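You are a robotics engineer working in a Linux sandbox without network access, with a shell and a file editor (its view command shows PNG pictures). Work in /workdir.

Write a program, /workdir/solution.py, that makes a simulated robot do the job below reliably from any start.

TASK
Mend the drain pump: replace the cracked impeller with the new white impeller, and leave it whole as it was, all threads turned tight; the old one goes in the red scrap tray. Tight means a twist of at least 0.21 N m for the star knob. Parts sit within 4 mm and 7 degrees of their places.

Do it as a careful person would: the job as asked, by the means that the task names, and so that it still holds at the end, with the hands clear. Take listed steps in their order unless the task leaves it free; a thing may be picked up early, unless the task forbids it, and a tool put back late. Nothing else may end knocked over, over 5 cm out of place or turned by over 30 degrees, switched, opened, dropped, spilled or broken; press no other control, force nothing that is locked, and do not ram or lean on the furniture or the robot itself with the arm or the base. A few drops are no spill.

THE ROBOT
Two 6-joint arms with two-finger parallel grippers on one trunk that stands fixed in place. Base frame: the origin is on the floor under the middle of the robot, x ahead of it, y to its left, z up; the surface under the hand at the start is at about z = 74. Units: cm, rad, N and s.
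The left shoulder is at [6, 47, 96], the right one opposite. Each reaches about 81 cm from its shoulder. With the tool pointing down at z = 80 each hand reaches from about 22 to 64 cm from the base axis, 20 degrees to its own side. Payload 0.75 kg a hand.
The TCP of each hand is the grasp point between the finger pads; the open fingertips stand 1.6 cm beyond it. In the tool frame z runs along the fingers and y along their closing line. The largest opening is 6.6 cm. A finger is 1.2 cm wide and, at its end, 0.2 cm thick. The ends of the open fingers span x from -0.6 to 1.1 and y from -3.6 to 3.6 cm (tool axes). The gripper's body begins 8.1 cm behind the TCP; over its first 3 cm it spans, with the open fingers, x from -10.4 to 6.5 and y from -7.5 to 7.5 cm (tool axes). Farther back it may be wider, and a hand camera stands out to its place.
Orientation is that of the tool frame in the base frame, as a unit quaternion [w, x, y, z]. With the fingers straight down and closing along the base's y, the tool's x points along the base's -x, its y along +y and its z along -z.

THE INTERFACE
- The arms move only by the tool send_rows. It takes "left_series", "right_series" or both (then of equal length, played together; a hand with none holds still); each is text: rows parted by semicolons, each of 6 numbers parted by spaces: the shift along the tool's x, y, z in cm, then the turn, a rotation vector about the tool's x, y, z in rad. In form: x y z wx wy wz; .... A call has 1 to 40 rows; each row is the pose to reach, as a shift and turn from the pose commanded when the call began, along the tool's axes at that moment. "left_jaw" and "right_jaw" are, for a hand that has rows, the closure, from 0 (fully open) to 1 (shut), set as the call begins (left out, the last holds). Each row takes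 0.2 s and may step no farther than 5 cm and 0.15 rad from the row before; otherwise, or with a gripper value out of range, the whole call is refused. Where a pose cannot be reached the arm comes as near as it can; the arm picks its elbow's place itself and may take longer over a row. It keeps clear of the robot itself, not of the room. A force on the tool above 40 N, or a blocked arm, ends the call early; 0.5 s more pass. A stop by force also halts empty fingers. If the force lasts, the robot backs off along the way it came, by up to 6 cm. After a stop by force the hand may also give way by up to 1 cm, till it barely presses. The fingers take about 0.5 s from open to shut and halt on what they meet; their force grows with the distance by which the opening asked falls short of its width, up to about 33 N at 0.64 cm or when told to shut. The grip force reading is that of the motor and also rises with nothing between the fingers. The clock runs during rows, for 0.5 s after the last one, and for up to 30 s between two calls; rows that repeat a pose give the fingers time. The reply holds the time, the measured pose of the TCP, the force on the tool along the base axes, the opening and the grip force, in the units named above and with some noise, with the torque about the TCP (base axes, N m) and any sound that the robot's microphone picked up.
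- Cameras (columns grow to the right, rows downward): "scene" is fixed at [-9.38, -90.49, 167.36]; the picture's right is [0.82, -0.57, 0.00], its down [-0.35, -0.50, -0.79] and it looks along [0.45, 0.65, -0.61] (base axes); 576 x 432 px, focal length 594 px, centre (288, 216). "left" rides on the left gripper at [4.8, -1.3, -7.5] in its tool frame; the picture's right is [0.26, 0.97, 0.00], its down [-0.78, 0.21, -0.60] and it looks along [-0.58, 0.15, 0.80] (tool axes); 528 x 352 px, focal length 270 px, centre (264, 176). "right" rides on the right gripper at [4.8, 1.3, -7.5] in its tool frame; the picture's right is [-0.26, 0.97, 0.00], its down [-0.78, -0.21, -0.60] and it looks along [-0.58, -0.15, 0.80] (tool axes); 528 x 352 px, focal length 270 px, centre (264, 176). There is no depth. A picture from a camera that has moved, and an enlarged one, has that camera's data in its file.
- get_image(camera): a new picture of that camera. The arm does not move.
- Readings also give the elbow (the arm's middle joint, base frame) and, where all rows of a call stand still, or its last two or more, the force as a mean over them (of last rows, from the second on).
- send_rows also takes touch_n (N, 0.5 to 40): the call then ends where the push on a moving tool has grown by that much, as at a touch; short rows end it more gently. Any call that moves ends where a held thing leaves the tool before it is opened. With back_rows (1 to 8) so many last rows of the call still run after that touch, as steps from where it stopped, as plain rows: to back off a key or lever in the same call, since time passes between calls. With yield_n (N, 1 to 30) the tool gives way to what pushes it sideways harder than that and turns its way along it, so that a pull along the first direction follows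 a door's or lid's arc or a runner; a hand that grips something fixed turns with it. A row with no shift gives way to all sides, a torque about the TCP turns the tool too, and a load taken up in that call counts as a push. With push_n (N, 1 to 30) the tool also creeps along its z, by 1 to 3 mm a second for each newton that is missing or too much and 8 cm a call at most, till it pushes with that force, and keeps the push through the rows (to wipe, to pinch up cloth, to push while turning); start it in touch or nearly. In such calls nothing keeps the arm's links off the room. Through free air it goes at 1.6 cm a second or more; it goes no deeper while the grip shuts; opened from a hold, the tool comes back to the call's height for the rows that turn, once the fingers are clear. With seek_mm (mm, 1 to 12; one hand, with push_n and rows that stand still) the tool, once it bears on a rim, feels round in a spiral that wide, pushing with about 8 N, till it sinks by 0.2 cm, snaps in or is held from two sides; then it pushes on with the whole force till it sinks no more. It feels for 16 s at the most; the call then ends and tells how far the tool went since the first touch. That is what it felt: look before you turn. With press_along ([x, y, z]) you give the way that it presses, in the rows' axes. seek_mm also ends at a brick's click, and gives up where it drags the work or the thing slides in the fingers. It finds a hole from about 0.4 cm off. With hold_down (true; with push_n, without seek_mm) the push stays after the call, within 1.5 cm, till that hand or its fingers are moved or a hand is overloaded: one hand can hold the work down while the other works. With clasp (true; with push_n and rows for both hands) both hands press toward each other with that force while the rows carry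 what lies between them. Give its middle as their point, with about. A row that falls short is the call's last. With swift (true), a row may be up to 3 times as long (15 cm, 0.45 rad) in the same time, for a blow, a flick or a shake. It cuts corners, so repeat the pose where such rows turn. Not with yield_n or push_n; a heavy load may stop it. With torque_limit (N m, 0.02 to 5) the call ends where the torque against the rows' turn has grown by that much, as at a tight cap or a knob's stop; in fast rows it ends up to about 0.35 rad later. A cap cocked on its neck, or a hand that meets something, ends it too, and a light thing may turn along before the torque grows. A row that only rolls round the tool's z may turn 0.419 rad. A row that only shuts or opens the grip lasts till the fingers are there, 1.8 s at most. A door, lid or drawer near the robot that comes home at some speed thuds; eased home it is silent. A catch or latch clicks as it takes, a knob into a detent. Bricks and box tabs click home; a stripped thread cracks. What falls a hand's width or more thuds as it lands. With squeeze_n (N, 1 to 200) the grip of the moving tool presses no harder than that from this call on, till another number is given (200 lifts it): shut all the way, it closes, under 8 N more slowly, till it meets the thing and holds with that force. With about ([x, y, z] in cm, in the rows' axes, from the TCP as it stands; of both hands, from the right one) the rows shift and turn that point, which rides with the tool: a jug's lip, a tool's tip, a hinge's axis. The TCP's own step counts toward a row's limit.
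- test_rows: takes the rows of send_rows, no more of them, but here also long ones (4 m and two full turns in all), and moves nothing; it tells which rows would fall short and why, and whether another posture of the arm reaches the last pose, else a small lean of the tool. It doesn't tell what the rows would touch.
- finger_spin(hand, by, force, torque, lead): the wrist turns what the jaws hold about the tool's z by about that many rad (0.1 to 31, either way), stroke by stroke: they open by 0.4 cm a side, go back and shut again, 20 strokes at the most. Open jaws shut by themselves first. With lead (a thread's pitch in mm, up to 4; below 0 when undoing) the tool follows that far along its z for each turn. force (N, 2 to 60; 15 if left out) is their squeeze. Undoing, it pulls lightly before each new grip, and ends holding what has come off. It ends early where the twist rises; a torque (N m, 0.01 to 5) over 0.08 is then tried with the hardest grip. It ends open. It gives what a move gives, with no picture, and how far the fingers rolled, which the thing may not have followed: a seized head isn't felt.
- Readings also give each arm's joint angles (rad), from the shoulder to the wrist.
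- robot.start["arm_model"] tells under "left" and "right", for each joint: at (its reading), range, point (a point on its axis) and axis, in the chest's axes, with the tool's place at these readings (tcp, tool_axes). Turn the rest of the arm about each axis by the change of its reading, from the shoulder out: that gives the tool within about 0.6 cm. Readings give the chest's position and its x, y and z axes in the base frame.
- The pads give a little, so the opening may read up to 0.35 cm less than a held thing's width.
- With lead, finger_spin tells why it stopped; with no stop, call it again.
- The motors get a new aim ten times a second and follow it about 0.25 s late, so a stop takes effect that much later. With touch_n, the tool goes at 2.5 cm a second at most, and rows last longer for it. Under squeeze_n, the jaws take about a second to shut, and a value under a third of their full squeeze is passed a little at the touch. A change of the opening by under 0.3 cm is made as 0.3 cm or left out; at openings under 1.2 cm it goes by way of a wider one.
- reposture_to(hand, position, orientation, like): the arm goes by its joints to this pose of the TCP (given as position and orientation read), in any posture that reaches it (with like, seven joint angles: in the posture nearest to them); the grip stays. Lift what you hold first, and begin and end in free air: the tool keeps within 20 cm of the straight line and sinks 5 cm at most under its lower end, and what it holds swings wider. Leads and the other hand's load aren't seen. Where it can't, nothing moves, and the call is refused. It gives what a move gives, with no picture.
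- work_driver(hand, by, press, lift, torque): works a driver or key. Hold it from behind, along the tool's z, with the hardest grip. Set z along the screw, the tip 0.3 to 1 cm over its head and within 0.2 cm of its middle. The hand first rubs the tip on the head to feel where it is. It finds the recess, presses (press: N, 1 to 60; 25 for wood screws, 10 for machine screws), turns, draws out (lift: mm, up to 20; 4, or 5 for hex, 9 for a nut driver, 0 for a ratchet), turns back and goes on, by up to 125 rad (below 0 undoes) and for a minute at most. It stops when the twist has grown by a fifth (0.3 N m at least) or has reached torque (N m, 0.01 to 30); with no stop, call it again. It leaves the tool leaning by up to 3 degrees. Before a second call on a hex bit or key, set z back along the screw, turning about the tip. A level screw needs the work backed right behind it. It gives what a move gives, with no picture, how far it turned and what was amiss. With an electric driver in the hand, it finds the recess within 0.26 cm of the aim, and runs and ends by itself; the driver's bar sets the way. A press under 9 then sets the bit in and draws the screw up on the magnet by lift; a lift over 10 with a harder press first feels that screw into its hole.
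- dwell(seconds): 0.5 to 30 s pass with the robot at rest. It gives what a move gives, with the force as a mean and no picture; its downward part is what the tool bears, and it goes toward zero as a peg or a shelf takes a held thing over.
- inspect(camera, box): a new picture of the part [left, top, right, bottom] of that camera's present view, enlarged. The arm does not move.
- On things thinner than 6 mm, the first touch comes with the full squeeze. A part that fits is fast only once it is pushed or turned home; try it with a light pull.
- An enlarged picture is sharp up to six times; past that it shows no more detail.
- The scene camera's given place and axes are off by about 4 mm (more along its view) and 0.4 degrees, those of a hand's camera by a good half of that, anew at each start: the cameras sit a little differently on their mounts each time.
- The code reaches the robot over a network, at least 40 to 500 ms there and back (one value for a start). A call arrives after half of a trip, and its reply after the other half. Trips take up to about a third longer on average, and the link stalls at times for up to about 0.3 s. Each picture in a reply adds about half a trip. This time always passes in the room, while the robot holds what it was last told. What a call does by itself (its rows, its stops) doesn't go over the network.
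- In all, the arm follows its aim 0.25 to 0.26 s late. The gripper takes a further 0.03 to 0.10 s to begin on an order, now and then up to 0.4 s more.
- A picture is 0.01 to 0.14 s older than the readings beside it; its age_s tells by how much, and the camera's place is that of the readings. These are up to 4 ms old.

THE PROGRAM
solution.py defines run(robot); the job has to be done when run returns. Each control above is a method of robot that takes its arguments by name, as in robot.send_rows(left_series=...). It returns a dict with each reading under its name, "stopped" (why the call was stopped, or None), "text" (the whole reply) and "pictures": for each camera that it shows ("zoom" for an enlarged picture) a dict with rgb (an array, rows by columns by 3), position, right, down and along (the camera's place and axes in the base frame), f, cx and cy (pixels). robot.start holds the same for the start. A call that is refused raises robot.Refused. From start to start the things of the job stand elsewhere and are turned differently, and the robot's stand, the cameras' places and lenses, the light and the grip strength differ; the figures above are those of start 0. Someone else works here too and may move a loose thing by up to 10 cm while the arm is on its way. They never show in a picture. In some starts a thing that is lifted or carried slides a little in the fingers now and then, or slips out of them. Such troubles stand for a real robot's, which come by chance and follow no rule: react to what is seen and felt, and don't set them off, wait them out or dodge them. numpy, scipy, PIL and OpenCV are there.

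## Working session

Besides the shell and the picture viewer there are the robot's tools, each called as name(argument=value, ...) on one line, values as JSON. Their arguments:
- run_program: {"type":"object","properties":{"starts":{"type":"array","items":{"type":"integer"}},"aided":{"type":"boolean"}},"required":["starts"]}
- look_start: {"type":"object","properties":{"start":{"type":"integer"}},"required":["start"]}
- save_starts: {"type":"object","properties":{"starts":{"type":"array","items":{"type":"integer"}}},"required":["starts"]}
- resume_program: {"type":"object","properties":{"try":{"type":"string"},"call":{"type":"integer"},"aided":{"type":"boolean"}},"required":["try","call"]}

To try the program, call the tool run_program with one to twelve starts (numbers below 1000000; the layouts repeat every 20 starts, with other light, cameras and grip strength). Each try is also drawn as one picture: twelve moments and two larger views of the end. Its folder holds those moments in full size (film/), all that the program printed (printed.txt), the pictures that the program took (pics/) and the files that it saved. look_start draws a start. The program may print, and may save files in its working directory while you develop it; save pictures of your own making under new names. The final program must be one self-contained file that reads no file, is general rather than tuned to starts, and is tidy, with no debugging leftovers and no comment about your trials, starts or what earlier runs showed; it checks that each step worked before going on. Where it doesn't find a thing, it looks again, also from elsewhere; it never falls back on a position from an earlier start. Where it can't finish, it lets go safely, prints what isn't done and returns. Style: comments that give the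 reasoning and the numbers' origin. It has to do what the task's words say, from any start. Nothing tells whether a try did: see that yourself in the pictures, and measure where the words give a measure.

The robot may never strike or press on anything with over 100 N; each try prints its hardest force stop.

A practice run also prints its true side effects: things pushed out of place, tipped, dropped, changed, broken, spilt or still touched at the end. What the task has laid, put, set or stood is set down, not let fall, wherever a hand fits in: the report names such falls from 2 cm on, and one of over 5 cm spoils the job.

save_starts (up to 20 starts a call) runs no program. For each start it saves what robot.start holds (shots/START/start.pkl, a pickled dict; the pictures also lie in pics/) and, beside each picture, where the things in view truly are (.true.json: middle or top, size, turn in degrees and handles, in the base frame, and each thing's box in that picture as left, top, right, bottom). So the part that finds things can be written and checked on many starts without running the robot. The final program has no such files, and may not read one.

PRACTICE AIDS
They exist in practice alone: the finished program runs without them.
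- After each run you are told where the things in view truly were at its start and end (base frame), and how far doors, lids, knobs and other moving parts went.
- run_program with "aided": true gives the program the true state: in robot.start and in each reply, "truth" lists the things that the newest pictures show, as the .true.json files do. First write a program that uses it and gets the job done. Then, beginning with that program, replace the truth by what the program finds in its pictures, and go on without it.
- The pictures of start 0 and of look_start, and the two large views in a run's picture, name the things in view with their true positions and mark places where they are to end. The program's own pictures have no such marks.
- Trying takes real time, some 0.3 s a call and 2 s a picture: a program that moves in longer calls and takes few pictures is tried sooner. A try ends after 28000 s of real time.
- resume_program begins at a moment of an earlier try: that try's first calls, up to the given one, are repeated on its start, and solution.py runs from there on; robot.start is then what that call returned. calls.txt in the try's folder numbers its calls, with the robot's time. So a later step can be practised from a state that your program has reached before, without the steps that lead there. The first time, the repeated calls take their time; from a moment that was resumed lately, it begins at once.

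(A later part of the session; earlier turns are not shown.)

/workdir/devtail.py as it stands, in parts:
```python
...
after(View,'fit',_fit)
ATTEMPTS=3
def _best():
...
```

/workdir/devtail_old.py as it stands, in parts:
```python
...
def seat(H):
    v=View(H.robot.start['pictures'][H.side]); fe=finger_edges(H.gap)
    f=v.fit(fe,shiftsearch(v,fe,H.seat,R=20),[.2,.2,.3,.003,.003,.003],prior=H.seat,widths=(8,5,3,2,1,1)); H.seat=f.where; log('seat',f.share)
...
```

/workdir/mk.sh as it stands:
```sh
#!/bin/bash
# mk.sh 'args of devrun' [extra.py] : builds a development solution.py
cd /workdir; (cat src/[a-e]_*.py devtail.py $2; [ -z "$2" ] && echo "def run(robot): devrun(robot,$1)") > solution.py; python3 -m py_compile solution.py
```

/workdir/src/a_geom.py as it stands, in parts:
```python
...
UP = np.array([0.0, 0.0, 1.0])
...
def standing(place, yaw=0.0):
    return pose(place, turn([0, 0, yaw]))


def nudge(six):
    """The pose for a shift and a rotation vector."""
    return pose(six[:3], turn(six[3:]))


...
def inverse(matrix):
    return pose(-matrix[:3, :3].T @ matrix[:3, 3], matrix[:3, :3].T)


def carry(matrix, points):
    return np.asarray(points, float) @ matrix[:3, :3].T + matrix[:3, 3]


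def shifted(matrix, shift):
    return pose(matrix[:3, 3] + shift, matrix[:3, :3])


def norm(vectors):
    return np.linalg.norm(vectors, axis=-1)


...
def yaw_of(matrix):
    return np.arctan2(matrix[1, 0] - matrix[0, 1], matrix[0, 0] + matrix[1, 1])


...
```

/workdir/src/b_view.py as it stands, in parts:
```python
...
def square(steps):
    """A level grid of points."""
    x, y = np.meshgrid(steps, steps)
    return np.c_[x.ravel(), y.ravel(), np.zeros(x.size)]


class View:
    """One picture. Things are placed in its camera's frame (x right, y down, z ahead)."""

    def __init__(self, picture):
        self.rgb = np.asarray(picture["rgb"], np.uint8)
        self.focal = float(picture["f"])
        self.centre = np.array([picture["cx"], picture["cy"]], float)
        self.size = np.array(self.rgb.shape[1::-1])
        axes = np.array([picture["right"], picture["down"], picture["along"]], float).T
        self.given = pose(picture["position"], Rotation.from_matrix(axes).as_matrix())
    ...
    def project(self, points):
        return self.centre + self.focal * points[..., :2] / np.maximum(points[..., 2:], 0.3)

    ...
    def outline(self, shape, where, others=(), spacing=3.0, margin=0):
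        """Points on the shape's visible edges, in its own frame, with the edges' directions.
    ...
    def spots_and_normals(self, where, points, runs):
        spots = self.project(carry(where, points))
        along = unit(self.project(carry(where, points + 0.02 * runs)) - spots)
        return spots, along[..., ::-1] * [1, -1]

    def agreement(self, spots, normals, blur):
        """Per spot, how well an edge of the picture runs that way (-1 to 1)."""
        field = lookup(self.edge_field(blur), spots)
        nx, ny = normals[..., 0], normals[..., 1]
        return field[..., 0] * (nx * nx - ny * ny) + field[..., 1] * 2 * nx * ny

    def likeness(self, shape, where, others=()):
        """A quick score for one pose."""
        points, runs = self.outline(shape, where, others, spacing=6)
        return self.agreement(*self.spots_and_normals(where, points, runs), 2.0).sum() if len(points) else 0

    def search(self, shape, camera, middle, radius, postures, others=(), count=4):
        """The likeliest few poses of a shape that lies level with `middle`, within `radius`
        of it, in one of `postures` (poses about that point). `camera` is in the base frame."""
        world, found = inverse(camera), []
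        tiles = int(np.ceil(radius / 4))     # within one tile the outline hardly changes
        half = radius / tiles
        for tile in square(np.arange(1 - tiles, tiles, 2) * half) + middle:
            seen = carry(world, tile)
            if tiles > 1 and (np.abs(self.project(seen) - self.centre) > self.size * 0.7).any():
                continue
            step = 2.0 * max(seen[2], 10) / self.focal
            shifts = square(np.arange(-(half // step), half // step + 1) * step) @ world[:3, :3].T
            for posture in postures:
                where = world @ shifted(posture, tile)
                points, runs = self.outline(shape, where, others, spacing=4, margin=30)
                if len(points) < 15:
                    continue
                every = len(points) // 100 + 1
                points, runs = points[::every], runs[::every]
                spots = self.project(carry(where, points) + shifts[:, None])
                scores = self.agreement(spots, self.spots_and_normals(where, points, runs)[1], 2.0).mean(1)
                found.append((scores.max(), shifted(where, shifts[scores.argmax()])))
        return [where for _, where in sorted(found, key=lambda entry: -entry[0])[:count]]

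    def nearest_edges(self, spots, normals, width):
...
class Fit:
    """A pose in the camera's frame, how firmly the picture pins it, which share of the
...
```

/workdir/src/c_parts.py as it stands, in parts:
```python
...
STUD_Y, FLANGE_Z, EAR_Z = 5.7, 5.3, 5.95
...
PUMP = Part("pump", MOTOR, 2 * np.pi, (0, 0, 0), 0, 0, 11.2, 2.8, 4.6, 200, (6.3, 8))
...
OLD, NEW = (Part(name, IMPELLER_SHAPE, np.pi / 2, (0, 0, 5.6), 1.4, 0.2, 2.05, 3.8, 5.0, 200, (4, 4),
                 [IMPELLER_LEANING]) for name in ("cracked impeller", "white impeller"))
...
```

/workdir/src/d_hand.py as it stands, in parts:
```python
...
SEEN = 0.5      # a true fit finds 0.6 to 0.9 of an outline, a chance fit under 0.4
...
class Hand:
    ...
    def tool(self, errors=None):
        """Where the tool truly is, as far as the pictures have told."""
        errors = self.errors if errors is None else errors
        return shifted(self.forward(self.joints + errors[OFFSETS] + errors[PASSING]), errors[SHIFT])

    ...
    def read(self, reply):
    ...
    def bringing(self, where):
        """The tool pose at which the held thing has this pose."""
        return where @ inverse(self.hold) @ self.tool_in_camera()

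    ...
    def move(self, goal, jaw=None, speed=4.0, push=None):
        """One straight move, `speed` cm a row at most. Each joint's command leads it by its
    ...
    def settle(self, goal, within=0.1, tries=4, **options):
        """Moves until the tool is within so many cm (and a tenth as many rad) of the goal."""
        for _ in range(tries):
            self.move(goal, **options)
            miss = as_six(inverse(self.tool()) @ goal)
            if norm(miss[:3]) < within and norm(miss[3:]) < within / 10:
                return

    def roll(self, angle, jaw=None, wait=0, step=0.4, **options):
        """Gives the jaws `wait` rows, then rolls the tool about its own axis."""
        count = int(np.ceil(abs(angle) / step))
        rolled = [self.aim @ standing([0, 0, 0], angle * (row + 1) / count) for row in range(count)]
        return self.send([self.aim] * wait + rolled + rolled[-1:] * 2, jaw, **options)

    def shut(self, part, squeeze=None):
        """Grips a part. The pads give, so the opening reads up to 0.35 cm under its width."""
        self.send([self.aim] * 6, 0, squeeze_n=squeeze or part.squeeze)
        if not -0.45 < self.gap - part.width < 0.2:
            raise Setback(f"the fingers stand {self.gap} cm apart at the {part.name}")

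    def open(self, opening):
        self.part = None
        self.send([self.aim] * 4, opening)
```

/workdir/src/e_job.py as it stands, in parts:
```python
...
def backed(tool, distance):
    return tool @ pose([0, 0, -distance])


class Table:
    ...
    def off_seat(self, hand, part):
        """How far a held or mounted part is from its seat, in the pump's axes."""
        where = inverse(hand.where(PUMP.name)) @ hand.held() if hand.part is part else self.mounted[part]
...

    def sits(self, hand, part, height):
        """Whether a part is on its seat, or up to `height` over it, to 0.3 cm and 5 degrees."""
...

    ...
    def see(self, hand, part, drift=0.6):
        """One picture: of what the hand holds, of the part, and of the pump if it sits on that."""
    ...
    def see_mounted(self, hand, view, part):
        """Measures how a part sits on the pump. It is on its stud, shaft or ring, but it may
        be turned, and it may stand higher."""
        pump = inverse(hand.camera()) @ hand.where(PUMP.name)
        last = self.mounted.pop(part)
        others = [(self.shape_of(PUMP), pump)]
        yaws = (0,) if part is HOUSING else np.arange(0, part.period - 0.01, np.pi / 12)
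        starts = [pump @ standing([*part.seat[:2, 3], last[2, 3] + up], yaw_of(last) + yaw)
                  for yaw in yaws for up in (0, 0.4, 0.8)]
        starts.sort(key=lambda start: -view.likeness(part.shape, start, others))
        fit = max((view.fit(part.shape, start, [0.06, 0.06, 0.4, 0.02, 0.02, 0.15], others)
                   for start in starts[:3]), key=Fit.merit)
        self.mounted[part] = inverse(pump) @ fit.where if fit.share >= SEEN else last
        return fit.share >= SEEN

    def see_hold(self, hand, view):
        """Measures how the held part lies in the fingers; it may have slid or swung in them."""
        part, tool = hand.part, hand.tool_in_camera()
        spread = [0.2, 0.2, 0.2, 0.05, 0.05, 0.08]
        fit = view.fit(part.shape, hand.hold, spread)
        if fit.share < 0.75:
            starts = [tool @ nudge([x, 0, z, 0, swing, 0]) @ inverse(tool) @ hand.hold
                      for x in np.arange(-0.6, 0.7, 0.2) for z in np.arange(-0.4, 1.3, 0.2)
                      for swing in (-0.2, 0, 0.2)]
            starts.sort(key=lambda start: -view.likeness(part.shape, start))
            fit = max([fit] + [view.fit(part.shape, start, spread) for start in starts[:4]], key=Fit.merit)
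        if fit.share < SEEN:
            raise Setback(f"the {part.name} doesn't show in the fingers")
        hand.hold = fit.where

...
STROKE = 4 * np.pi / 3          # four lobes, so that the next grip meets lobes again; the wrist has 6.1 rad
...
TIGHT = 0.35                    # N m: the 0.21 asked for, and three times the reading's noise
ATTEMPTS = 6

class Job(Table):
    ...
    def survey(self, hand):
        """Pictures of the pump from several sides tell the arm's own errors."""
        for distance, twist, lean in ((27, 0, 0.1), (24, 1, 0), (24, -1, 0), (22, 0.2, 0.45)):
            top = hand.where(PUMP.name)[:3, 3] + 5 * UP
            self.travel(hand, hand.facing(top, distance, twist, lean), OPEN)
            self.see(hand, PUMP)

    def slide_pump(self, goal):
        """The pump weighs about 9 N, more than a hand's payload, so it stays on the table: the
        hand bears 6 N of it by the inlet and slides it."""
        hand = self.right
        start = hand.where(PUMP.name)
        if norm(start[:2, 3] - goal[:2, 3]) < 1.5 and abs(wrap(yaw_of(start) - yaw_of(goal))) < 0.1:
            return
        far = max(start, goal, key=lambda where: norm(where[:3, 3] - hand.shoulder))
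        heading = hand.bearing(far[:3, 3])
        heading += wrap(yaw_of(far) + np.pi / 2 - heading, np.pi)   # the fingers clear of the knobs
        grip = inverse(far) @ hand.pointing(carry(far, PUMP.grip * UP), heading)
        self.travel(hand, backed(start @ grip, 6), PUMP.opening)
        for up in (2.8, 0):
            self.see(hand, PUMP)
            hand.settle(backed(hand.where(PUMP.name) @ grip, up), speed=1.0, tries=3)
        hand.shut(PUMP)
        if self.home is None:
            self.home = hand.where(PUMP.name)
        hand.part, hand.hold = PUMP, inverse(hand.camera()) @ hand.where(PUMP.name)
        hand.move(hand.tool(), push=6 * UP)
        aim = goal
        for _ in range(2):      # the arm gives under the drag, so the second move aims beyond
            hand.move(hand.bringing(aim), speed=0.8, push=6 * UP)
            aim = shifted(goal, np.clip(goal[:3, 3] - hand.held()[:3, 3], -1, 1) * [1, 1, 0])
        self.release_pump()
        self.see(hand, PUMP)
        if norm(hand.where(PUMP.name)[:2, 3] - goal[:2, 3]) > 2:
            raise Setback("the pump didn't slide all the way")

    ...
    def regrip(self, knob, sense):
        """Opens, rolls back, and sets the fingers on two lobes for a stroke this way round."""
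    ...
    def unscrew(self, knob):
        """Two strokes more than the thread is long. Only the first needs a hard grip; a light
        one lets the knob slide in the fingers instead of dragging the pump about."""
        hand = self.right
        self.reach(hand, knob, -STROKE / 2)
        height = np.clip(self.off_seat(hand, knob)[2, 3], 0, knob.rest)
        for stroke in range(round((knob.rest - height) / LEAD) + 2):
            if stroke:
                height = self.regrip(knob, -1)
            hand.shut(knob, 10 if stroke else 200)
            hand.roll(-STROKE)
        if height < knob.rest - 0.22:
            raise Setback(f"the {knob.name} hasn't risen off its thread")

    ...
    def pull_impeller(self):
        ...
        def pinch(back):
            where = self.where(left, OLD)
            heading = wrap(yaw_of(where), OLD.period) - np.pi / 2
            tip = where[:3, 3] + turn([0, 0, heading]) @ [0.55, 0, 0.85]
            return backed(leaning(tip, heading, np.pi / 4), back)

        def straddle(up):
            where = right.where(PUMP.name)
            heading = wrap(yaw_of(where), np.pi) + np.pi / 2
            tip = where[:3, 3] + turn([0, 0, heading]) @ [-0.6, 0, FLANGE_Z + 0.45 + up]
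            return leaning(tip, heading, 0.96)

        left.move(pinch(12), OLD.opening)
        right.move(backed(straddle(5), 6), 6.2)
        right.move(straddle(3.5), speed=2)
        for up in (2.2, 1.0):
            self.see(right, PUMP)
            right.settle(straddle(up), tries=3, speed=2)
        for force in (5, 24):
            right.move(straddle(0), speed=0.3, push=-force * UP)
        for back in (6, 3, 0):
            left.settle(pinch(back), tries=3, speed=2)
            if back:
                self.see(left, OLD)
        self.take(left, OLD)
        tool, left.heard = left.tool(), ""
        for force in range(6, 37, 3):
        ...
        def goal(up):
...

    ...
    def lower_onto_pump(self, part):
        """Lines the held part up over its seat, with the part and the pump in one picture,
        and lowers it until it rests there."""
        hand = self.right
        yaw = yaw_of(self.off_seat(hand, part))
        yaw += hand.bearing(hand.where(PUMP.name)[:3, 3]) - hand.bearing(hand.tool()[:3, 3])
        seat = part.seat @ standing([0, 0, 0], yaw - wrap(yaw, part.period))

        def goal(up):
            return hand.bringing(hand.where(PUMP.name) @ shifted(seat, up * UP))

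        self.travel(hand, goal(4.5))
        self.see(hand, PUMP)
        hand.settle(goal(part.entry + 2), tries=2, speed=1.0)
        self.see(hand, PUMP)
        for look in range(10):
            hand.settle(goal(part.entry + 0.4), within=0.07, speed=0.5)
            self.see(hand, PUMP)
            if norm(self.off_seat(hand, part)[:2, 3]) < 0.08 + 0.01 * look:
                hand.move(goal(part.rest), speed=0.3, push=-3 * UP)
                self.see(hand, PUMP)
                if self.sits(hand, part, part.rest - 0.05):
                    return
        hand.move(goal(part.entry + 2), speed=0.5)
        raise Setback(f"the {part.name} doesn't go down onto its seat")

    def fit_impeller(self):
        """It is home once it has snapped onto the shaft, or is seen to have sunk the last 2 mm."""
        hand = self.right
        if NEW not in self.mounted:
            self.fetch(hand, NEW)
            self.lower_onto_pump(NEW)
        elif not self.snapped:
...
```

```bash
cd /workdir && python3 - <<'EOF'
import re
def sub(path, old, new):
    s=open(path).read(); assert s.count(old)==1,(path,old,s.count(old)); open(path,'w').write(s.replace(old,new))
sub('src/b_view.py','''    def search(self, shape, camera, middle, radius, postures, others=(), count=4):''','''    def best_shift(self, shape, where, shifts, others=()):
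        """The score and the pose at the likeliest of these shifts, which must be so small
        that the outline hardly changes."""
        points, runs = self.outline(shape, where, others, spacing=4, margin=30)
        if len(points) < 15:
            return -1, where
        every = len(points) // 100 + 1
        points, runs = points[::every], runs[::every]
        spots = self.project(carry(where, points) + shifts[:, None])
        scores = self.agreement(spots, self.spots_and_normals(where, points, runs)[1], 2.0).mean(1)
        return scores.max(), shifted(where, shifts[scores.argmax()])

    def search(self, shape, camera, middle, radius, postures, others=(), count=4):''')
sub('src/b_view.py','''        tiles = int(np.ceil(radius / 4))     # within one tile the outline hardly changes
''','''        tiles = int(np.ceil(radius / 4))
''')
sub('src/b_view.py','''            for posture in postures:
                where = world @ shifted(posture, tile)
                points, runs = self.outline(shape, where, others, spacing=4, margin=30)
                if len(points) < 15:
                    continue
                every = len(points) // 100 + 1
                points, runs = points[::every], runs[::every]
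                spots = self.project(carry(where, points) + shifts[:, None])
                scores = self.agreement(spots, self.spots_and_normals(where, points, runs)[1], 2.0).mean(1)
                found.append((scores.max(), shifted(where, shifts[scores.argmax()])))
        return [where for _, where in sorted(found, key=lambda entry: -entry[0])[:count]]
''','''            found += [self.best_shift(shape, world @ shifted(posture, tile), shifts, others) for posture in postures]
        return likeliest(found, count)
''')
sub('src/b_view.py','''class View:
''','''def likeliest(scored, count):
    return [where for score, where in sorted(scored, key=lambda entry: -entry[0])[:count] if score > 0]


class View:
''')
sub('src/e_job.py','''        fit = view.fit(part.shape, hand.hold, spread)
        if fit.share < 0.75:
            starts = [tool @ nudge([x, 0, z, 0, swing, 0]) @ inverse(tool) @ hand.hold
                      for x in np.arange(-0.6, 0.7, 0.2) for z in np.arange(-0.4, 1.3, 0.2)
                      for swing in (-0.2, 0, 0.2)]
            starts.sort(key=lambda start: -view.likeness(part.shape, start))
            fit = max([fit] + [view.fit(part.shape, start, spread) for start in starts[:4]], key=Fit.merit)
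        if fit.share < SEEN:
''','''        fit = view.fit(part.shape, hand.hold, spread)
        if fit.share < 0.78:        # an undisturbed hold mostly scores higher
            shifts = square(np.arange(-1, 1.01, 0.1))[:, [0, 2, 1]] @ tool[:3, :3].T
            held, angles = inverse(tool) @ hand.hold, np.arange(-0.3, 0.31, 0.1)
            starts = likeliest([view.best_shift(part.shape, tool @ nudge([0, 0, 0, 0, swing, spin]) @ held, shifts)
                                for swing in angles for spin in angles], 6)
            fit = max([fit] + [view.fit(part.shape, start, spread) for start in starts], key=Fit.merit)
        if fit.share < SEEN:
''')
sub('src/e_job.py','''        starts = [pump @ standing([*part.seat[:2, 3], last[2, 3] + up], yaw_of(last) + yaw)
                  for yaw in yaws for up in (0, 0.4, 0.8)]
''','''        starts = [pump @ standing(part.seat[:3, 3] + up * UP, yaw_of(last) + yaw)
                  for yaw in yaws for up in np.arange(0, part.entry + 0.1, 0.3)]
''')
sub('src/e_job.py','''        """Two strokes more than the thread is long. Only the first needs a hard grip; a light
        one lets the knob slide in the fingers instead of dragging the pump about."""''','''        """Two strokes more than the thread is long. Only a knob that is screwed down needs a
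        hard grip; a light one lets it slide in the fingers instead of dragging the pump about.
        A knob that merely stands on its stud jams when turned this way, but lifts off."""''')
sub('src/e_job.py','''            hand.shut(knob, 10 if stroke else 200)
            hand.roll(-STROKE)
''','''            if stroke == 0 and height < knob.rest / 2:
                hand.shut(knob, 200)
                hand.roll(-STROKE)
            else:
                hand.shut(knob, 10)
                if hand.roll(-STROKE, step=0.3, torque_limit=0.15):
                    height = self.regrip(knob, 0)
                    break
''')
sub('src/e_job.py','''[0.55, 0, 0.85]''','''[0.4, 0, 0.85]''')
sub('src/e_job.py','''[-0.6, 0, FLANGE_Z + 0.45 + up]''','''[-1.2, 0, FLANGE_Z + 0.45 + up]''')
sub('src/e_job.py','''left.move(pinch(12), OLD.opening)
        right.move(backed(straddle(5), 6), 6.2)''','''left.move(pinch(12), 4.6)
        right.move(backed(straddle(5), 6), 6.0)''')
sub('src/e_job.py','''for force in (5, 24):''','''for force in (5, 26):''')
sub('src/e_job.py','''        for look in range(10):
            hand.settle(goal(part.entry + 0.4), within=0.07, speed=0.5)
            self.see(hand, PUMP)
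            if norm(self.off_seat(hand, part)[:2, 3]) < 0.08 + 0.01 * look:
                hand.move(goal(part.rest), speed=0.3, push=-3 * UP)
                self.see(hand, PUMP)
                if self.sits(hand, part, part.rest - 0.05):
                    return
''','''        for look in range(10):
            hand.settle(goal(part.entry + 0.4), within=0.07, speed=0.5)
            self.see(hand, PUMP)
            if norm(self.off_seat(hand, part)[:2, 3]) < 0.08 + 0.01 * look:
                # The arm presses with 14 N for each cm that it is held up, so it first goes
                # only a little way in.
                for up in sorted({max(part.entry - 0.7, part.rest), part.rest}, reverse=True):
                    hand.move(goal(up), speed=0.3, push=-3 * UP)
                    self.see(hand, PUMP)
                    if not self.sits(hand, part, up - 0.05):
                        break
                else:
                    return
                blocked += 1
                if blocked == 3:
                    break
''')
sub('src/e_job.py','''        self.see(hand, PUMP)
        for look in range(10):''','''        self.see(hand, PUMP)
        blocked = 0
        for look in range(10):''')
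sub('src/e_job.py','''        for _ in range(2):      # the arm gives under the drag, so the second move aims beyond
            hand.move(hand.bringing(aim), speed=0.8, push=6 * UP)
            aim = shifted(goal, np.clip(goal[:3, 3] - hand.held()[:3, 3], -1, 1) * [1, 1, 0])
''','''        for _ in range(4):      # the arm gives under the drag, so the later moves aim beyond
            hand.move(hand.bringing(aim), speed=0.8, push=6 * UP)
            miss = (goal[:3, 3] - hand.held()[:3, 3]) * [1, 1, 0]
            if norm(miss) < 0.3:
                break
            aim = shifted(goal, np.clip(miss, -0.7, 0.7))
''')
sub('src/e_job.py','ATTEMPTS = 6','ATTEMPTS = 10')
EOF
sed -i 's/^ATTEMPTS=3/ATTEMPTS=5/' devtail.py; ./mk.sh "'030_start8','3_1',3"
```

```text
(no output)
```

resume_program(try="030_start8", call=210, aided=true)

```text
start 8: the program ran to its end; ended at 562 s after 35 calls; force stops 0; side effects: none; picture: runs/035_start8/film.png
truly, at the start (base frame, cm): pump motor middle [49.0, -19.0, 77.5], turned -90.0 degrees; pump housing middle [47.6, -19.0, 82.6], turned -90.0 degrees; white impeller middle [50.7, -48.3, 75.8], turned -166.0 degrees; star knob middle [49.0, -13.3, 82.5], turned -90.0 degrees; star knob middle [49.0, -24.7, 82.5], turned -90.0 degrees; scrap top [53.0, 6.0, 74.4], turned -90.0 degrees; red scrap tray middle [53.0, 6.0, 75.2], turned -90.0 degrees; spares board middle [52.1, -46.7, 75.1], turned -95.0 degrees
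truly, at the end (base frame, cm): pump motor middle [34.9, -15.1, 77.5], turned -91.0 degrees; pump housing middle [33.5, -15.1, 82.6], turned -91.0 degrees; white impeller middle [50.7, -48.3, 75.8], turned -166.0 degrees; star knob middle [25.0, -2.1, 76.5], turned 144.0 degrees; star knob middle [24.8, -28.0, 76.5], turned 144.0 degrees; scrap top [53.0, 6.0, 74.4], turned -90.0 degrees; red scrap tray middle [53.0, 6.0, 75.2], turned -90.0 degrees
#245 done up to 4 cpu 1
```

```bash
cd /workdir && cat runs/035_start8/log.txt | cut -c1-200 | sed -n 8,24p; ./mk.sh None
```

```text
   #223 r obs pump True 0.82/535 [ 34.63 -15.04  74.  ] y-1.6 t0.0
      mounted second knob True 0.89/139 [-0.01  0.02  0.63] y33.8 t0.3
   #224 settled [-0.19  0.05 -0.7 ] mm
   #225 r shut t 520.7 [34.77 -9.39 85.71] gap 3.12 F [-0.5 -1.7 -0.3] M [-0.01, -0.07, 0.0] q6 1.888
   #226 r roll -4.19 False t 524.6 [34.78 -9.28 85.71] gap 3.12 F [0.9 0.4 0.5] M [0.01, 0.01, -0.01] q6 -2.293
   #229 r obs pump True 0.87/547 [ 34.62 -15.04  74.  ] y-1.6 t0.0
      mounted second knob True 0.90/174 [-0.    0.03  0.66] y32.7 t0.3
   #230 settled [ 0.38 -0.33  0.32] mm
   #231 r shut t 535.4 [34.82 -9.24 85.79] gap 3.12 F [ 0.9  0.9 -0.3] M [-0.02, -0.04, -0.01] q6 1.909
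   #232 r roll -4.19 False t 539.2 [34.75 -9.37 85.75] gap 3.12 F [ 0.5 -0.6  0.5] M [-0.04, 0.05, -0.07] q6 -2.276
   #233 r shut t 541.0 [34.76 -9.38 85.75] gap 3.1 F [ 0.  -0.2  0. ] M [-0.03, 0.11, 0.05] q6 -2.276
   #234 hold second knob 0.88/147 [-0.07 -0.03 -5.22] y-149.8 t1.4
   #236 hold second knob 0.87/149 [-0.07 -0.04 -5.22] y-149.8 t1.5
   #236 r obs pump True 0.77/565 [ 34.63 -15.04  74.  ] y-1.6 t0.0
      over seat [ 0.   -0.02  1.54] y32.8 t1.3
   #240 hold second knob 0.83/144 [-0.06 -0.01 -5.46] y-150.5 t1.4
   #241 r push [-0. -0. -2.] goal [24.73 -2.1  79.36] t 555.5 [24.69 -2.22 79.34] gap 3.1 F [-0.8 -2.7  1.3] M [0.04, -0.04, -0.04] q6 -2.042
```

run_program(starts=[0,1,2,5,6,13,14,15,16,17,18,19], aided=true)

```text
start 0: the program ran to its end; ended at 1548 s after 690 calls; force stops 0; side effects: none; picture: runs/036_start0/film.png
truly, at the start (base frame, cm): pump motor middle [49.0, -9.0, 77.5], turned -90.0 degrees; pump housing middle [47.6, -9.0, 82.6], turned -90.0 degrees; white impeller middle [50.6, -42.1, 75.8], turned -54.0 degrees; star knob middle [49.0, -3.3, 82.5], turned -90.0 degrees; star knob middle [49.0, -14.7, 82.5], turned -90.0 degrees; scrap top [53.0, 16.0, 74.4], turned -90.0 degrees; red scrap tray middle [53.0, 16.0, 75.2], turned -90.0 degrees
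truly, at the end (base frame, cm): pump motor middle [48.3, -8.6, 77.5], turned -89.0 degrees; pump housing middle [46.9, -8.5, 82.6], turned -89.0 degrees; cracked impeller middle [53.5, 16.3, 75.4], turned -34.0 degrees; scrap top [53.3, 15.8, 74.4], turned -90.0 degrees; spares board middle [50.3, -35.8, 75.1], turned -89.0 degrees; red scrap tray middle [53.3, 15.8, 75.2], turned -90.0 degrees
#555 The first knob is tight at 0.38 N m.
#666 The second knob is tight at 0.39 N m.
#690 done up to 13 cpu 47

start 1: the program ran to its end; ended at 1580 s after 670 calls; force stops 0; side effects: none; picture: runs/036_start1/film.png
truly, at the start (base frame, cm): pump motor middle [49.0, -9.0, 77.5], turned -90.0 degrees; pump housing middle [47.6, -9.0, 82.6], turned -90.0 degrees; white impeller middle [54.8, -41.1, 75.8], turned 92.0 degrees; star knob middle [49.0, -3.3, 82.5], turned -90.0 degrees; star knob middle [49.0, -14.7, 82.5], turned -90.0 degrees; scrap top [53.0, 16.0, 74.4], turned -90.0 degrees; red scrap tray middle [53.0, 16.0, 75.2], turned -90.0 degrees; spares board middle [52.1, -35.0, 75.1], turned -87.0 degrees
truly, at the end (base frame, cm): pump motor middle [49.0, -8.6, 77.5], turned -89.0 degrees; cracked impeller middle [53.2, 16.1, 75.4], turned -33.0 degrees; scrap top [53.1, 15.9, 74.4], turned -90.0 degrees; spares board middle [52.1, -35.0, 75.1], turned -87.0 degrees; red scrap tray middle [53.1, 15.9, 75.2], turned -90.0 degrees
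#524 The first knob is tight at 0.42 N m.
#650 The second knob is tight at 0.38 N m.
#670 done up to 13 cpu 42

start 2: the program ran to its end; ended at 1557 s after 696 calls; force stops 0; side effects: none; picture: runs/036_start2/film.png
truly, at the start (base frame, cm): pump motor middle [49.0, -9.0, 77.5], turned -90.0 degrees; pump housing middle [47.6, -9.0, 82.6], turned -90.0 degrees; white impeller middle [53.0, -30.5, 75.8], turned -90.0 degrees; star knob middle [49.0, -3.3, 82.5], turned -90.0 degrees; star knob middle [49.0, -14.7, 82.5], turned -90.0 degrees; scrap top [53.0, 16.0, 74.4], turned -90.0 degrees; red scrap tray middle [53.0, 16.0, 75.2], turned -90.0 degrees; spares board middle [53.0, -34.0, 75.1], turned -90.0 degrees
truly, at the end (base frame, cm): pump motor middle [48.7, -9.0, 77.5], turned -90.0 degrees; pump housing middle [47.3, -9.0, 82.6], turned -90.0 degrees; star knob middle [48.6, -3.3, 82.5], turned -24.0 degrees; star knob middle [48.7, -14.7, 82.5], turned 40.0 degrees; cracked impeller middle [53.3, 15.9, 75.4], turned -32.0 degrees; scrap top [53.1, 15.8, 74.4], turned -90.0 degrees; spares board middle [53.0, -34.0, 75.1], turned -90.0 degrees; red scrap tray middle [53.1, 15.8, 75.2], turned -90.0 degrees
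#553 The first knob is tight at 0.37 N m.
#674 The second knob is tight at 0.44 N m.
#696 done up to 13 cpu 49

start 5: the program ran to its end; ended at 1288 s after 492 calls; force stops 0; side effects: none; picture: runs/036_start5/film.png
truly, at the start (base frame, cm): pump motor middle [49.0, -19.0, 77.5], turned -90.0 degrees; pump housing middle [47.6, -19.0, 82.6], turned -90.0 degrees; white impeller middle [39.6, -45.7, 75.0], turned -74.0 degrees; star knob middle [49.0, -13.3, 82.5], turned -90.0 degrees; star knob middle [49.0, -24.7, 82.5], turned -90.0 degrees; scrap top [53.0, 6.0, 74.4], turned -90.0 degrees; red scrap tray middle [53.0, 6.0, 75.2], turned -90.0 degrees; spares board middle [56.0, -48.0, 75.1], turned -82.0 degrees
truly, at the end (base frame, cm): pump motor middle [35.6, -15.2, 77.5], turned -90.0 degrees; lint guard middle [35.5, -31.1, 75.4], turned -90.0 degrees; pump housing middle [26.5, -43.3, 77.3], turned -89.0 degrees; white impeller middle [39.6, -45.7, 75.0], turned -74.0 degrees; star knob middle [25.4, -28.3, 76.5], turned 22.0 degrees; cracked impeller middle [35.6, -15.2, 80.6], turned -90.0 degrees; scrap top [53.0, 6.0, 74.4], turned -90.0 degrees; spares board middle [56.0, -48.0, 75.1], turned -82.0 degrees; red scrap tray middle [53.0, 6.0, 75.2], turned -90.0 degrees
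#310 Setback in scrapping the cracked impeller : the fingers stand 3.2 cm apart at the cracked impeller
#352 Setback in scrapping the cracked impeller : the fingers stand 3.2 cm apart at the cracked impeller
#396 Setback in scrapping the cracked impeller : the fingers stand 3.24 cm apart at the cracked impeller
#440 Setback in scrapping the cracked impeller : the fingers stand 3.24 cm apart at the cracked impeller
#484 Setback in scrapping the cracked impeller : the fingers stand 4.36 cm apart at the cracked impeller
#484 GIVING UP

start 6: the program ran to its end; ended at 1667 s after 703 calls; force stops 0; side effects: none; picture: runs/036_start6/film.png
truly, at the start (base frame, cm): pump motor middle [49.0, -9.0, 77.5], turned -90.0 degrees; pump housing middle [47.6, -9.0, 82.6], turned -90.0 degrees; white impeller middle [46.1, -36.7, 75.7], turned -78.0 degrees; star knob middle [49.0, -3.3, 82.5], turned -90.0 degrees; star knob middle [49.0, -14.7, 82.5], turned -90.0 degrees; scrap top [53.0, 16.0, 74.4], turned -90.0 degrees; red scrap tray middle [53.0, 16.0, 75.2], turned -90.0 degrees
truly, at the end (base frame, cm): pump motor middle [48.7, -8.8, 77.5], turned -90.0 degrees; star knob middle [48.7, -3.1, 82.5], turned -25.0 degrees; cracked impeller middle [53.2, 16.4, 75.4], turned -33.0 degrees; scrap top [53.0, 15.9, 74.4], turned -90.0 degrees; spares board middle [53.0, -34.0, 75.1], turned -90.0 degrees; red scrap tray middle [53.0, 15.9, 75.2], turned -90.0 degrees
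#553 The first knob is tight at 0.39 N m.
#681 The second knob is tight at 0.48 N m.
#703 done up to 13 cpu 46

start 13: the program ran to its end; ended at 1833 s after 833 calls; force stops 0; side effects: none; picture: runs/036_start13/film.png
truly, at the start (base frame, cm): pump motor middle [49.0, -19.0, 77.5], turned -90.0 degrees; pump housing middle [47.6, -19.0, 82.6], turned -90.0 degrees; white impeller middle [57.9, -46.7, 75.8], turned -157.0 degrees; star knob middle [49.0, -13.3, 82.5], turned -90.0 degrees; star knob middle [49.0, -24.7, 82.5], turned -90.0 degrees; scrap top [53.0, 6.0, 74.4], turned -90.0 degrees; red scrap tray middle [53.0, 6.0, 75.2], turned -90.0 degrees; spares board middle [53.0, -44.0, 75.1], turned -90.0 degrees; drain pump leaflet middle [78.5, -24.8, 87.3], turned -95.0 degrees
truly, at the end (base frame, cm): pump motor middle [48.9, -19.1, 77.5], turned -89.0 degrees; pump housing middle [47.6, -19.1, 82.6], turned -88.0 degrees; white impeller middle [48.9, -19.1, 80.6], turned -89.0 degrees; star knob middle [49.1, -24.8, 82.5], turned 105.0 degrees; cracked impeller middle [53.1, 5.1, 75.4], turned -41.0 degrees; scrap top [53.0, 6.0, 74.4], turned -90.0 degrees; spares board middle [53.0, -44.0, 75.1], turned -90.0 degrees
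#122 Setback in taking off the first knob : the first knob slipped out of the fingers
#146 Setback in taking off the first knob : the first knob doesn't come off
#179 Setback in taking off the first knob : the first knob slipped out of the fingers
#197 Setback in taking off the first knob : stopped in row 7 (right hand): the held thing left the tool; the commanded pose is now the measured one
#689 The first knob is tight at 0.40 N m.
#811 The second knob is tight at 0.36 N m.
#833 done up to 13 cpu 82

start 14: the program ran to its end; ended at 1676 s after 751 calls; force stops 0; side effects: none; picture: runs/036_start14/film.png
truly, at the start (base frame, cm): pump motor middle [49.0, -9.0, 77.5], turned -90.0 degrees; pump housing middle [47.6, -9.0, 82.6], turned -90.0 degrees; white impeller middle [53.0, -30.5, 75.8], turned -90.0 degrees; star knob middle [49.0, -3.3, 82.5], turned -90.0 degrees; star knob middle [49.0, -14.7, 82.5], turned -90.0 degrees; scrap top [51.4, 20.8, 74.4], turned -78.0 degrees; red scrap tray middle [51.4, 20.8, 75.2], turned -78.0 degrees; spares board middle [53.0, -34.0, 75.1], turned -90.0 degrees
truly, at the end (base frame, cm): pump motor middle [48.6, -8.6, 77.5], turned -89.0 degrees; pump housing middle [47.2, -8.6, 82.6], turned -89.0 degrees; star knob middle [48.5, -2.9, 82.5], turned -23.0 degrees; cracked impeller middle [51.5, 20.6, 75.4], turned -30.0 degrees; scrap top [51.5, 20.7, 74.4], turned -78.0 degrees; spares board middle [53.0, -34.0, 75.1], turned -90.0 degrees; red scrap tray middle [51.5, 20.7, 75.2], turned -78.0 degrees
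#336 Setback in scrapping the cracked impeller : the red tray is nowhere to be seen
#356 Setback in scrapping the cracked impeller : the cracked impeller slipped out of the fingers
#615 The first knob is tight at 0.38 N m.
#731 The second knob is tight at 0.45 N m.
#751 done up to 13 cpu 53

start 15: the program ran to its end; ended at 1696 s after 718 calls; force stops 0; side effects: none; picture: runs/036_start15/film.png
truly, at the start (base frame, cm): pump motor middle [49.0, -9.0, 77.5], turned -90.0 degrees; pump housing middle [47.6, -9.0, 82.6], turned -90.0 degrees; white impeller middle [51.8, -38.6, 75.8], turned -96.0 degrees; star knob middle [49.0, -3.3, 82.5], turned -90.0 degrees; star knob middle [49.0, -14.7, 82.5], turned -90.0 degrees; scrap top [53.0, 16.0, 74.4], turned -90.0 degrees; red scrap tray middle [53.0, 16.0, 75.2], turned -90.0 degrees; spares board middle [50.8, -36.4, 75.1], turned -80.0 degrees
truly, at the end (base frame, cm): pump motor middle [48.6, -8.9, 77.5], turned -89.0 degrees; star knob middle [48.5, -3.2, 82.5], turned -57.0 degrees; cracked impeller middle [53.9, 16.0, 75.4], turned -31.0 degrees; scrap top [53.2, 15.9, 74.4], turned -90.0 degrees; spares board middle [50.8, -36.4, 75.1], turned -80.0 degrees; red scrap tray middle [53.2, 15.9, 75.2], turned -90.0 degrees
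#352 Setback in fitting the white impeller : the white impeller isn't where it was
#567 The first knob is tight at 0.43 N m.
#694 The second knob is tight at 0.38 N m.
#718 done up to 13 cpu 50

start 16: the program ran to its end; ended at 1625 s after 688 calls; force stops 0; side effects: none; picture: runs/036_start16/film.png
truly, at the start (base frame, cm): pump motor middle [49.0, -14.0, 77.5], turned -90.0 degrees; lint guard middle [49.0, -14.0, 80.7], turned -90.0 degrees; pump housing middle [47.6, -14.0, 82.6], turned -90.0 degrees; white impeller middle [53.0, -35.5, 75.8], turned -90.0 degrees; star knob middle [49.0, -8.3, 82.5], turned -90.0 degrees; star knob middle [49.0, -19.7, 82.5], turned -90.0 degrees; scrap top [53.0, 11.0, 74.4], turned -90.0 degrees; spares board middle [53.0, -39.0, 75.1], turned -90.0 degrees; red scrap tray middle [53.0, 11.0, 75.2], turned -90.0 degrees; drain pump leaflet middle [78.3, -22.8, 87.3], turned -91.0 degrees
truly, at the end (base frame, cm): pump motor middle [49.5, -14.5, 77.5], turned -90.0 degrees; lint guard middle [49.5, -14.5, 80.7], turned -90.0 degrees; pump housing middle [48.1, -14.5, 82.6], turned -91.0 degrees; star knob middle [49.5, -8.8, 82.5], turned -25.0 degrees; star knob middle [49.5, -20.2, 82.5], turned 40.0 degrees; cracked impeller middle [53.2, 11.1, 75.4], turned -37.0 degrees; scrap top [53.0, 11.0, 74.4], turned -90.0 degrees; spares board middle [53.0, -39.0, 75.1], turned -90.0 degrees; red scrap tray middle [53.0, 11.0, 75.2], turned -90.0 degrees
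#556 The first knob is tight at 0.37 N m.
#666 The second knob is tight at 0.42 N m.
#688 done up to 13 cpu 44

start 17: the program ran to its end; ended at 1727 s after 761 calls; force stops 0; side effects: none; picture: runs/036_start17/film.png
truly, at the start (base frame, cm): pump motor middle [49.0, -9.0, 77.5], turned -90.0 degrees; pump housing middle [47.6, -9.0, 82.6], turned -90.0 degrees; white impeller middle [50.7, -41.6, 75.8], turned 116.0 degrees; star knob middle [49.0, -3.3, 82.5], turned -90.0 degrees; star knob middle [49.0, -14.7, 82.5], turned -90.0 degrees; scrap top [53.0, 16.0, 74.4], turned -90.0 degrees; red scrap tray middle [53.0, 16.0, 75.2], turned -90.0 degrees
truly, at the end (base frame, cm): pump motor middle [34.6, -15.5, 77.5], turned -91.0 degrees; pump housing middle [33.2, -15.6, 82.6], turned -91.0 degrees; star knob middle [32.6, 4.0, 76.5], turned -108.0 degrees; star knob middle [34.4, -21.2, 82.5], turned 39.0 degrees; cracked impeller middle [53.6, 15.9, 75.4], turned -33.0 degrees; scrap top [53.0, 16.0, 74.4], turned -90.0 degrees; spares board middle [51.0, -39.1, 75.1], turned -85.0 degrees; red scrap tray middle [53.0, 16.0, 75.2], turned -90.0 degrees
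#563 The first knob is tight at 0.38 N m.
#576 Setback in screwing on the second knob : the second knob isn't where it was
#634 Setback in screwing on the second knob : the second knob is nowhere to be seen
#649 Setback in screwing on the second knob : the second knob has fallen over
#704 Setback in screwing on the second knob : the second knob is nowhere to be seen
#755 Setback in screwing on the second knob : the second knob is nowhere to be seen
#755 GIVING UP

start 18: the program ran to its end; ended at 1542 s after 678 calls; force stops 0; side effects: none; picture: runs/036_start18/film.png
truly, at the start (base frame, cm): pump motor middle [49.0, -14.0, 77.5], turned -90.0 degrees; pump housing middle [47.6, -14.0, 82.6], turned -90.0 degrees; white impeller middle [56.4, -45.3, 75.8], turned 106.0 degrees; star knob middle [49.0, -8.3, 82.5], turned -90.0 degrees; star knob middle [49.0, -19.7, 82.5], turned -90.0 degrees; scrap top [53.0, 11.0, 74.4], turned -90.0 degrees; red scrap tray middle [53.0, 11.0, 75.2], turned -90.0 degrees; spares board middle [52.8, -40.6, 75.1], turned -92.0 degrees
truly, at the end (base frame, cm): pump motor middle [49.6, -14.6, 77.5], turned -90.0 degrees; pump housing middle [48.2, -14.6, 82.6], turned -90.0 degrees; star knob middle [49.6, -8.9, 82.5], turned -24.0 degrees; star knob middle [49.6, -20.3, 82.5], turned 41.0 degrees; cracked impeller middle [53.6, 10.6, 75.4], turned -37.0 degrees; scrap top [53.2, 10.9, 74.4], turned -90.0 degrees; spares board middle [52.8, -40.6, 75.1], turned -92.0 degrees; red scrap tray middle [53.2, 10.9, 75.2], turned -90.0 degrees
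#541 The first knob is tight at 0.38 N m.
#657 The second knob is tight at 0.48 N m.
#678 done up to 13 cpu 45

start 19: the program ran to its end; ended at 1504 s after 692 calls; force stops 0; side effects: none; picture: runs/036_start19/film.png
truly, at the start (base frame, cm): pump motor middle [49.0, -14.0, 77.5], turned -90.0 degrees; pump housing middle [47.6, -14.0, 82.6], turned -90.0 degrees; white impeller middle [53.0, -35.5, 75.8], turned -90.0 degrees; star knob middle [49.0, -8.3, 82.5], turned -90.0 degrees; star knob middle [49.0, -19.7, 82.5], turned -90.0 degrees; scrap top [53.0, 11.0, 74.4], turned -90.0 degrees; red scrap tray middle [53.0, 11.0, 75.2], turned -90.0 degrees; spares board middle [53.0, -39.0, 75.1], turned -90.0 degrees
truly, at the end (base frame, cm): pump motor middle [48.8, -13.6, 77.5], turned -89.0 degrees; pump housing middle [47.4, -13.6, 82.6], turned -89.0 degrees; cracked impeller middle [53.6, 10.9, 75.4], turned -37.0 degrees; scrap top [53.1, 10.9, 74.4], turned -90.0 degrees; spares board middle [53.0, -39.0, 75.1], turned -90.0 degrees; red scrap tray middle [53.1, 10.9, 75.2], turned -90.0 degrees
#553 The first knob is tight at 0.38 N m.
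#672 The second knob is tight at 0.39 N m.
#692 done up to 13 cpu 44
```

```bash
cd /workdir; awk '/STEP 6/{p=1} p' runs/036_start5/log.txt | cut -c1-200 | sed -n 1,42p; ls runs/036_start5 | grep -E "d0(28|29|30|31)"
```

```text
=== STEP 6 scrapping the cracked impeller attempt 0 cpu 13
   #279 l obs pump True 0.82/647 [ 36.34 -15.4   74.  ] y0.2 t0.0
   #281 l obs pump True 0.82/683 [ 36.34 -15.61  73.99] y0.5 t0.0
   #283 l obs pump True 0.77/774 [ 36.42 -15.65  73.99] y0.5 t0.0
   #285 l obs pump True 0.76/638 [ 36.44 -15.67  73.99] y0.6 t0.0
   #286 l obs pump True 0.77/644 [ 36.44 -15.67  73.99] y0.7 t0.0
      mounted cracked impeller True 0.83/227 [0.02 0.01 0.02] y2.5 t0.3
   #290 r obs pump True 0.80/546 [ 36.14 -14.95  74.  ] y-0.0 t0.0
   #292 settled [ 0.17 -0.6  -0.28] mm
   #293 r obs pump True 0.77/700 [ 36.16 -14.96  74.  ] y0.2 t0.0
   #296 settled [-0.46  0.07 -0.25] mm
   #297 r push [-0. -0. -5.] goal [ 36.17 -17.24  80.95] t 785.0 [ 36.4  -17.19  81.  ] gap 6.0 F [0.7 0.3 6.1] M [0.1, 0.16, 0.02] q6 -2.663
   #298 r push [ -0.  -0. -26.] goal [ 36.17 -17.24  80.95] t 789.8 [ 36.17 -17.35  81.02] gap 6.0 F [-1.9 -0.1 29. ] M [0.25, -0.19, -0.03] q6 -2.660
   #301 settled [-0.26 -0.28  0.69] mm
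   #302 l obs pump True 0.77/663 [ 36.44 -15.67  73.99] y0.8 t0.0
      mounted cracked impeller True 0.78/282 [0.   0.03 0.04] y0.4 t0.3
   #305 settled [-0.73 -1.47  0.16] mm
   #306 l obs pump True 0.69/749 [ 36.46 -15.69  73.99] y0.7 t0.0
      mounted cracked impeller True 0.64/337 [0.01 0.01 0.01] y0.8 t0.6
   #309 settled [5.47 1.84 2.29] mm
>>>> Setback in scrapping the cracked impeller : the fingers stand 3.2 cm apart at the cracked impeller
     at scrap:1313 > pull_impeller:1296 > take:1061 > shut:795
CKPT 6_1 310
      truth motor [35.6, -15.2, 77.5] y-90.0 t0 | guard [35.5, -31.1, 75.4] y-90.0 t0 | housing [26.5, -43.3, 77.3] y-89.0 t0 | impeller [39.6, -45.7, 75.0] y-74.0 t0 | knob [25.8, -2.5, 76.5] y24.0 t
=== STEP 6 scrapping the cracked impeller attempt 1 cpu 14
   #319 r obs pump True 0.88/750 [ 36.16 -14.95  74.  ] y0.3 t0.0
--- recovered ['cracked impeller']
   #322 l obs pump True 0.79/713 [ 36.66 -15.28  73.99] y0.3 t0.0
   #324 l obs pump True 0.82/675 [ 36.66 -15.32  73.99] y0.3 t0.0
   #326 l obs pump True 0.77/755 [ 36.64 -15.33  73.99] y0.4 t0.0
   #328 l obs pump True 0.77/587 [ 36.61 -15.35  73.98] y0.4 t0.0
   #329 l obs pump True 0.78/589 [ 36.61 -15.35  73.98] y0.4 t0.0
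      mounted cracked impeller True 0.87/231 [0.02 0.02 0.04] y2.2 t0.4
   #333 r obs pump True 0.78/550 [ 36.16 -14.95  74.  ] y0.3 t0.0
   #334 settled [0.72 0.47 0.22] mm
   #335 r obs pump True 0.75/712 [ 36.16 -14.95  74.  ] y0.3 t0.0
   #338 settled [ 0.52 -0.21 -0.11] mm
   #339 r push [-0. -0. -5.] goal [ 36.18 -17.24  80.95] t 892.4 [ 36.19 -17.27  80.93] gap 6.0 F [-1.7  0.5  7.1] M [0.02, -0.09, -0.04] q6 -2.667
   #340 r push [ -0.  -0. -26.] goal [ 36.18 -17.24  80.95] t 897.0 [ 36.28 -17.33  80.94] gap 6.0 F [-0.2  0.5 26.2] M [0.2, 0.08, -0.02] q6 -2.658
   #343 settled [1.2  0.37 3.59] mm
   #344 l obs pump True 0.77/632 [ 36.61 -15.35  73.99] y0.4 t0.0
      mounted cracked impeller True 0.78/281 [0.01 0.03 0.05] y1.0 t0.3
d0281_pump.jpg
d0283_pump.jpg
d0285_pump.jpg
d0286_crackedimpeller.jpg
d0290_pump.jpg
d0293_pump.jpg
d0302_crackedimpeller.jpg
d0306_crackedimpeller.jpg
d0319_pump.jpg
```

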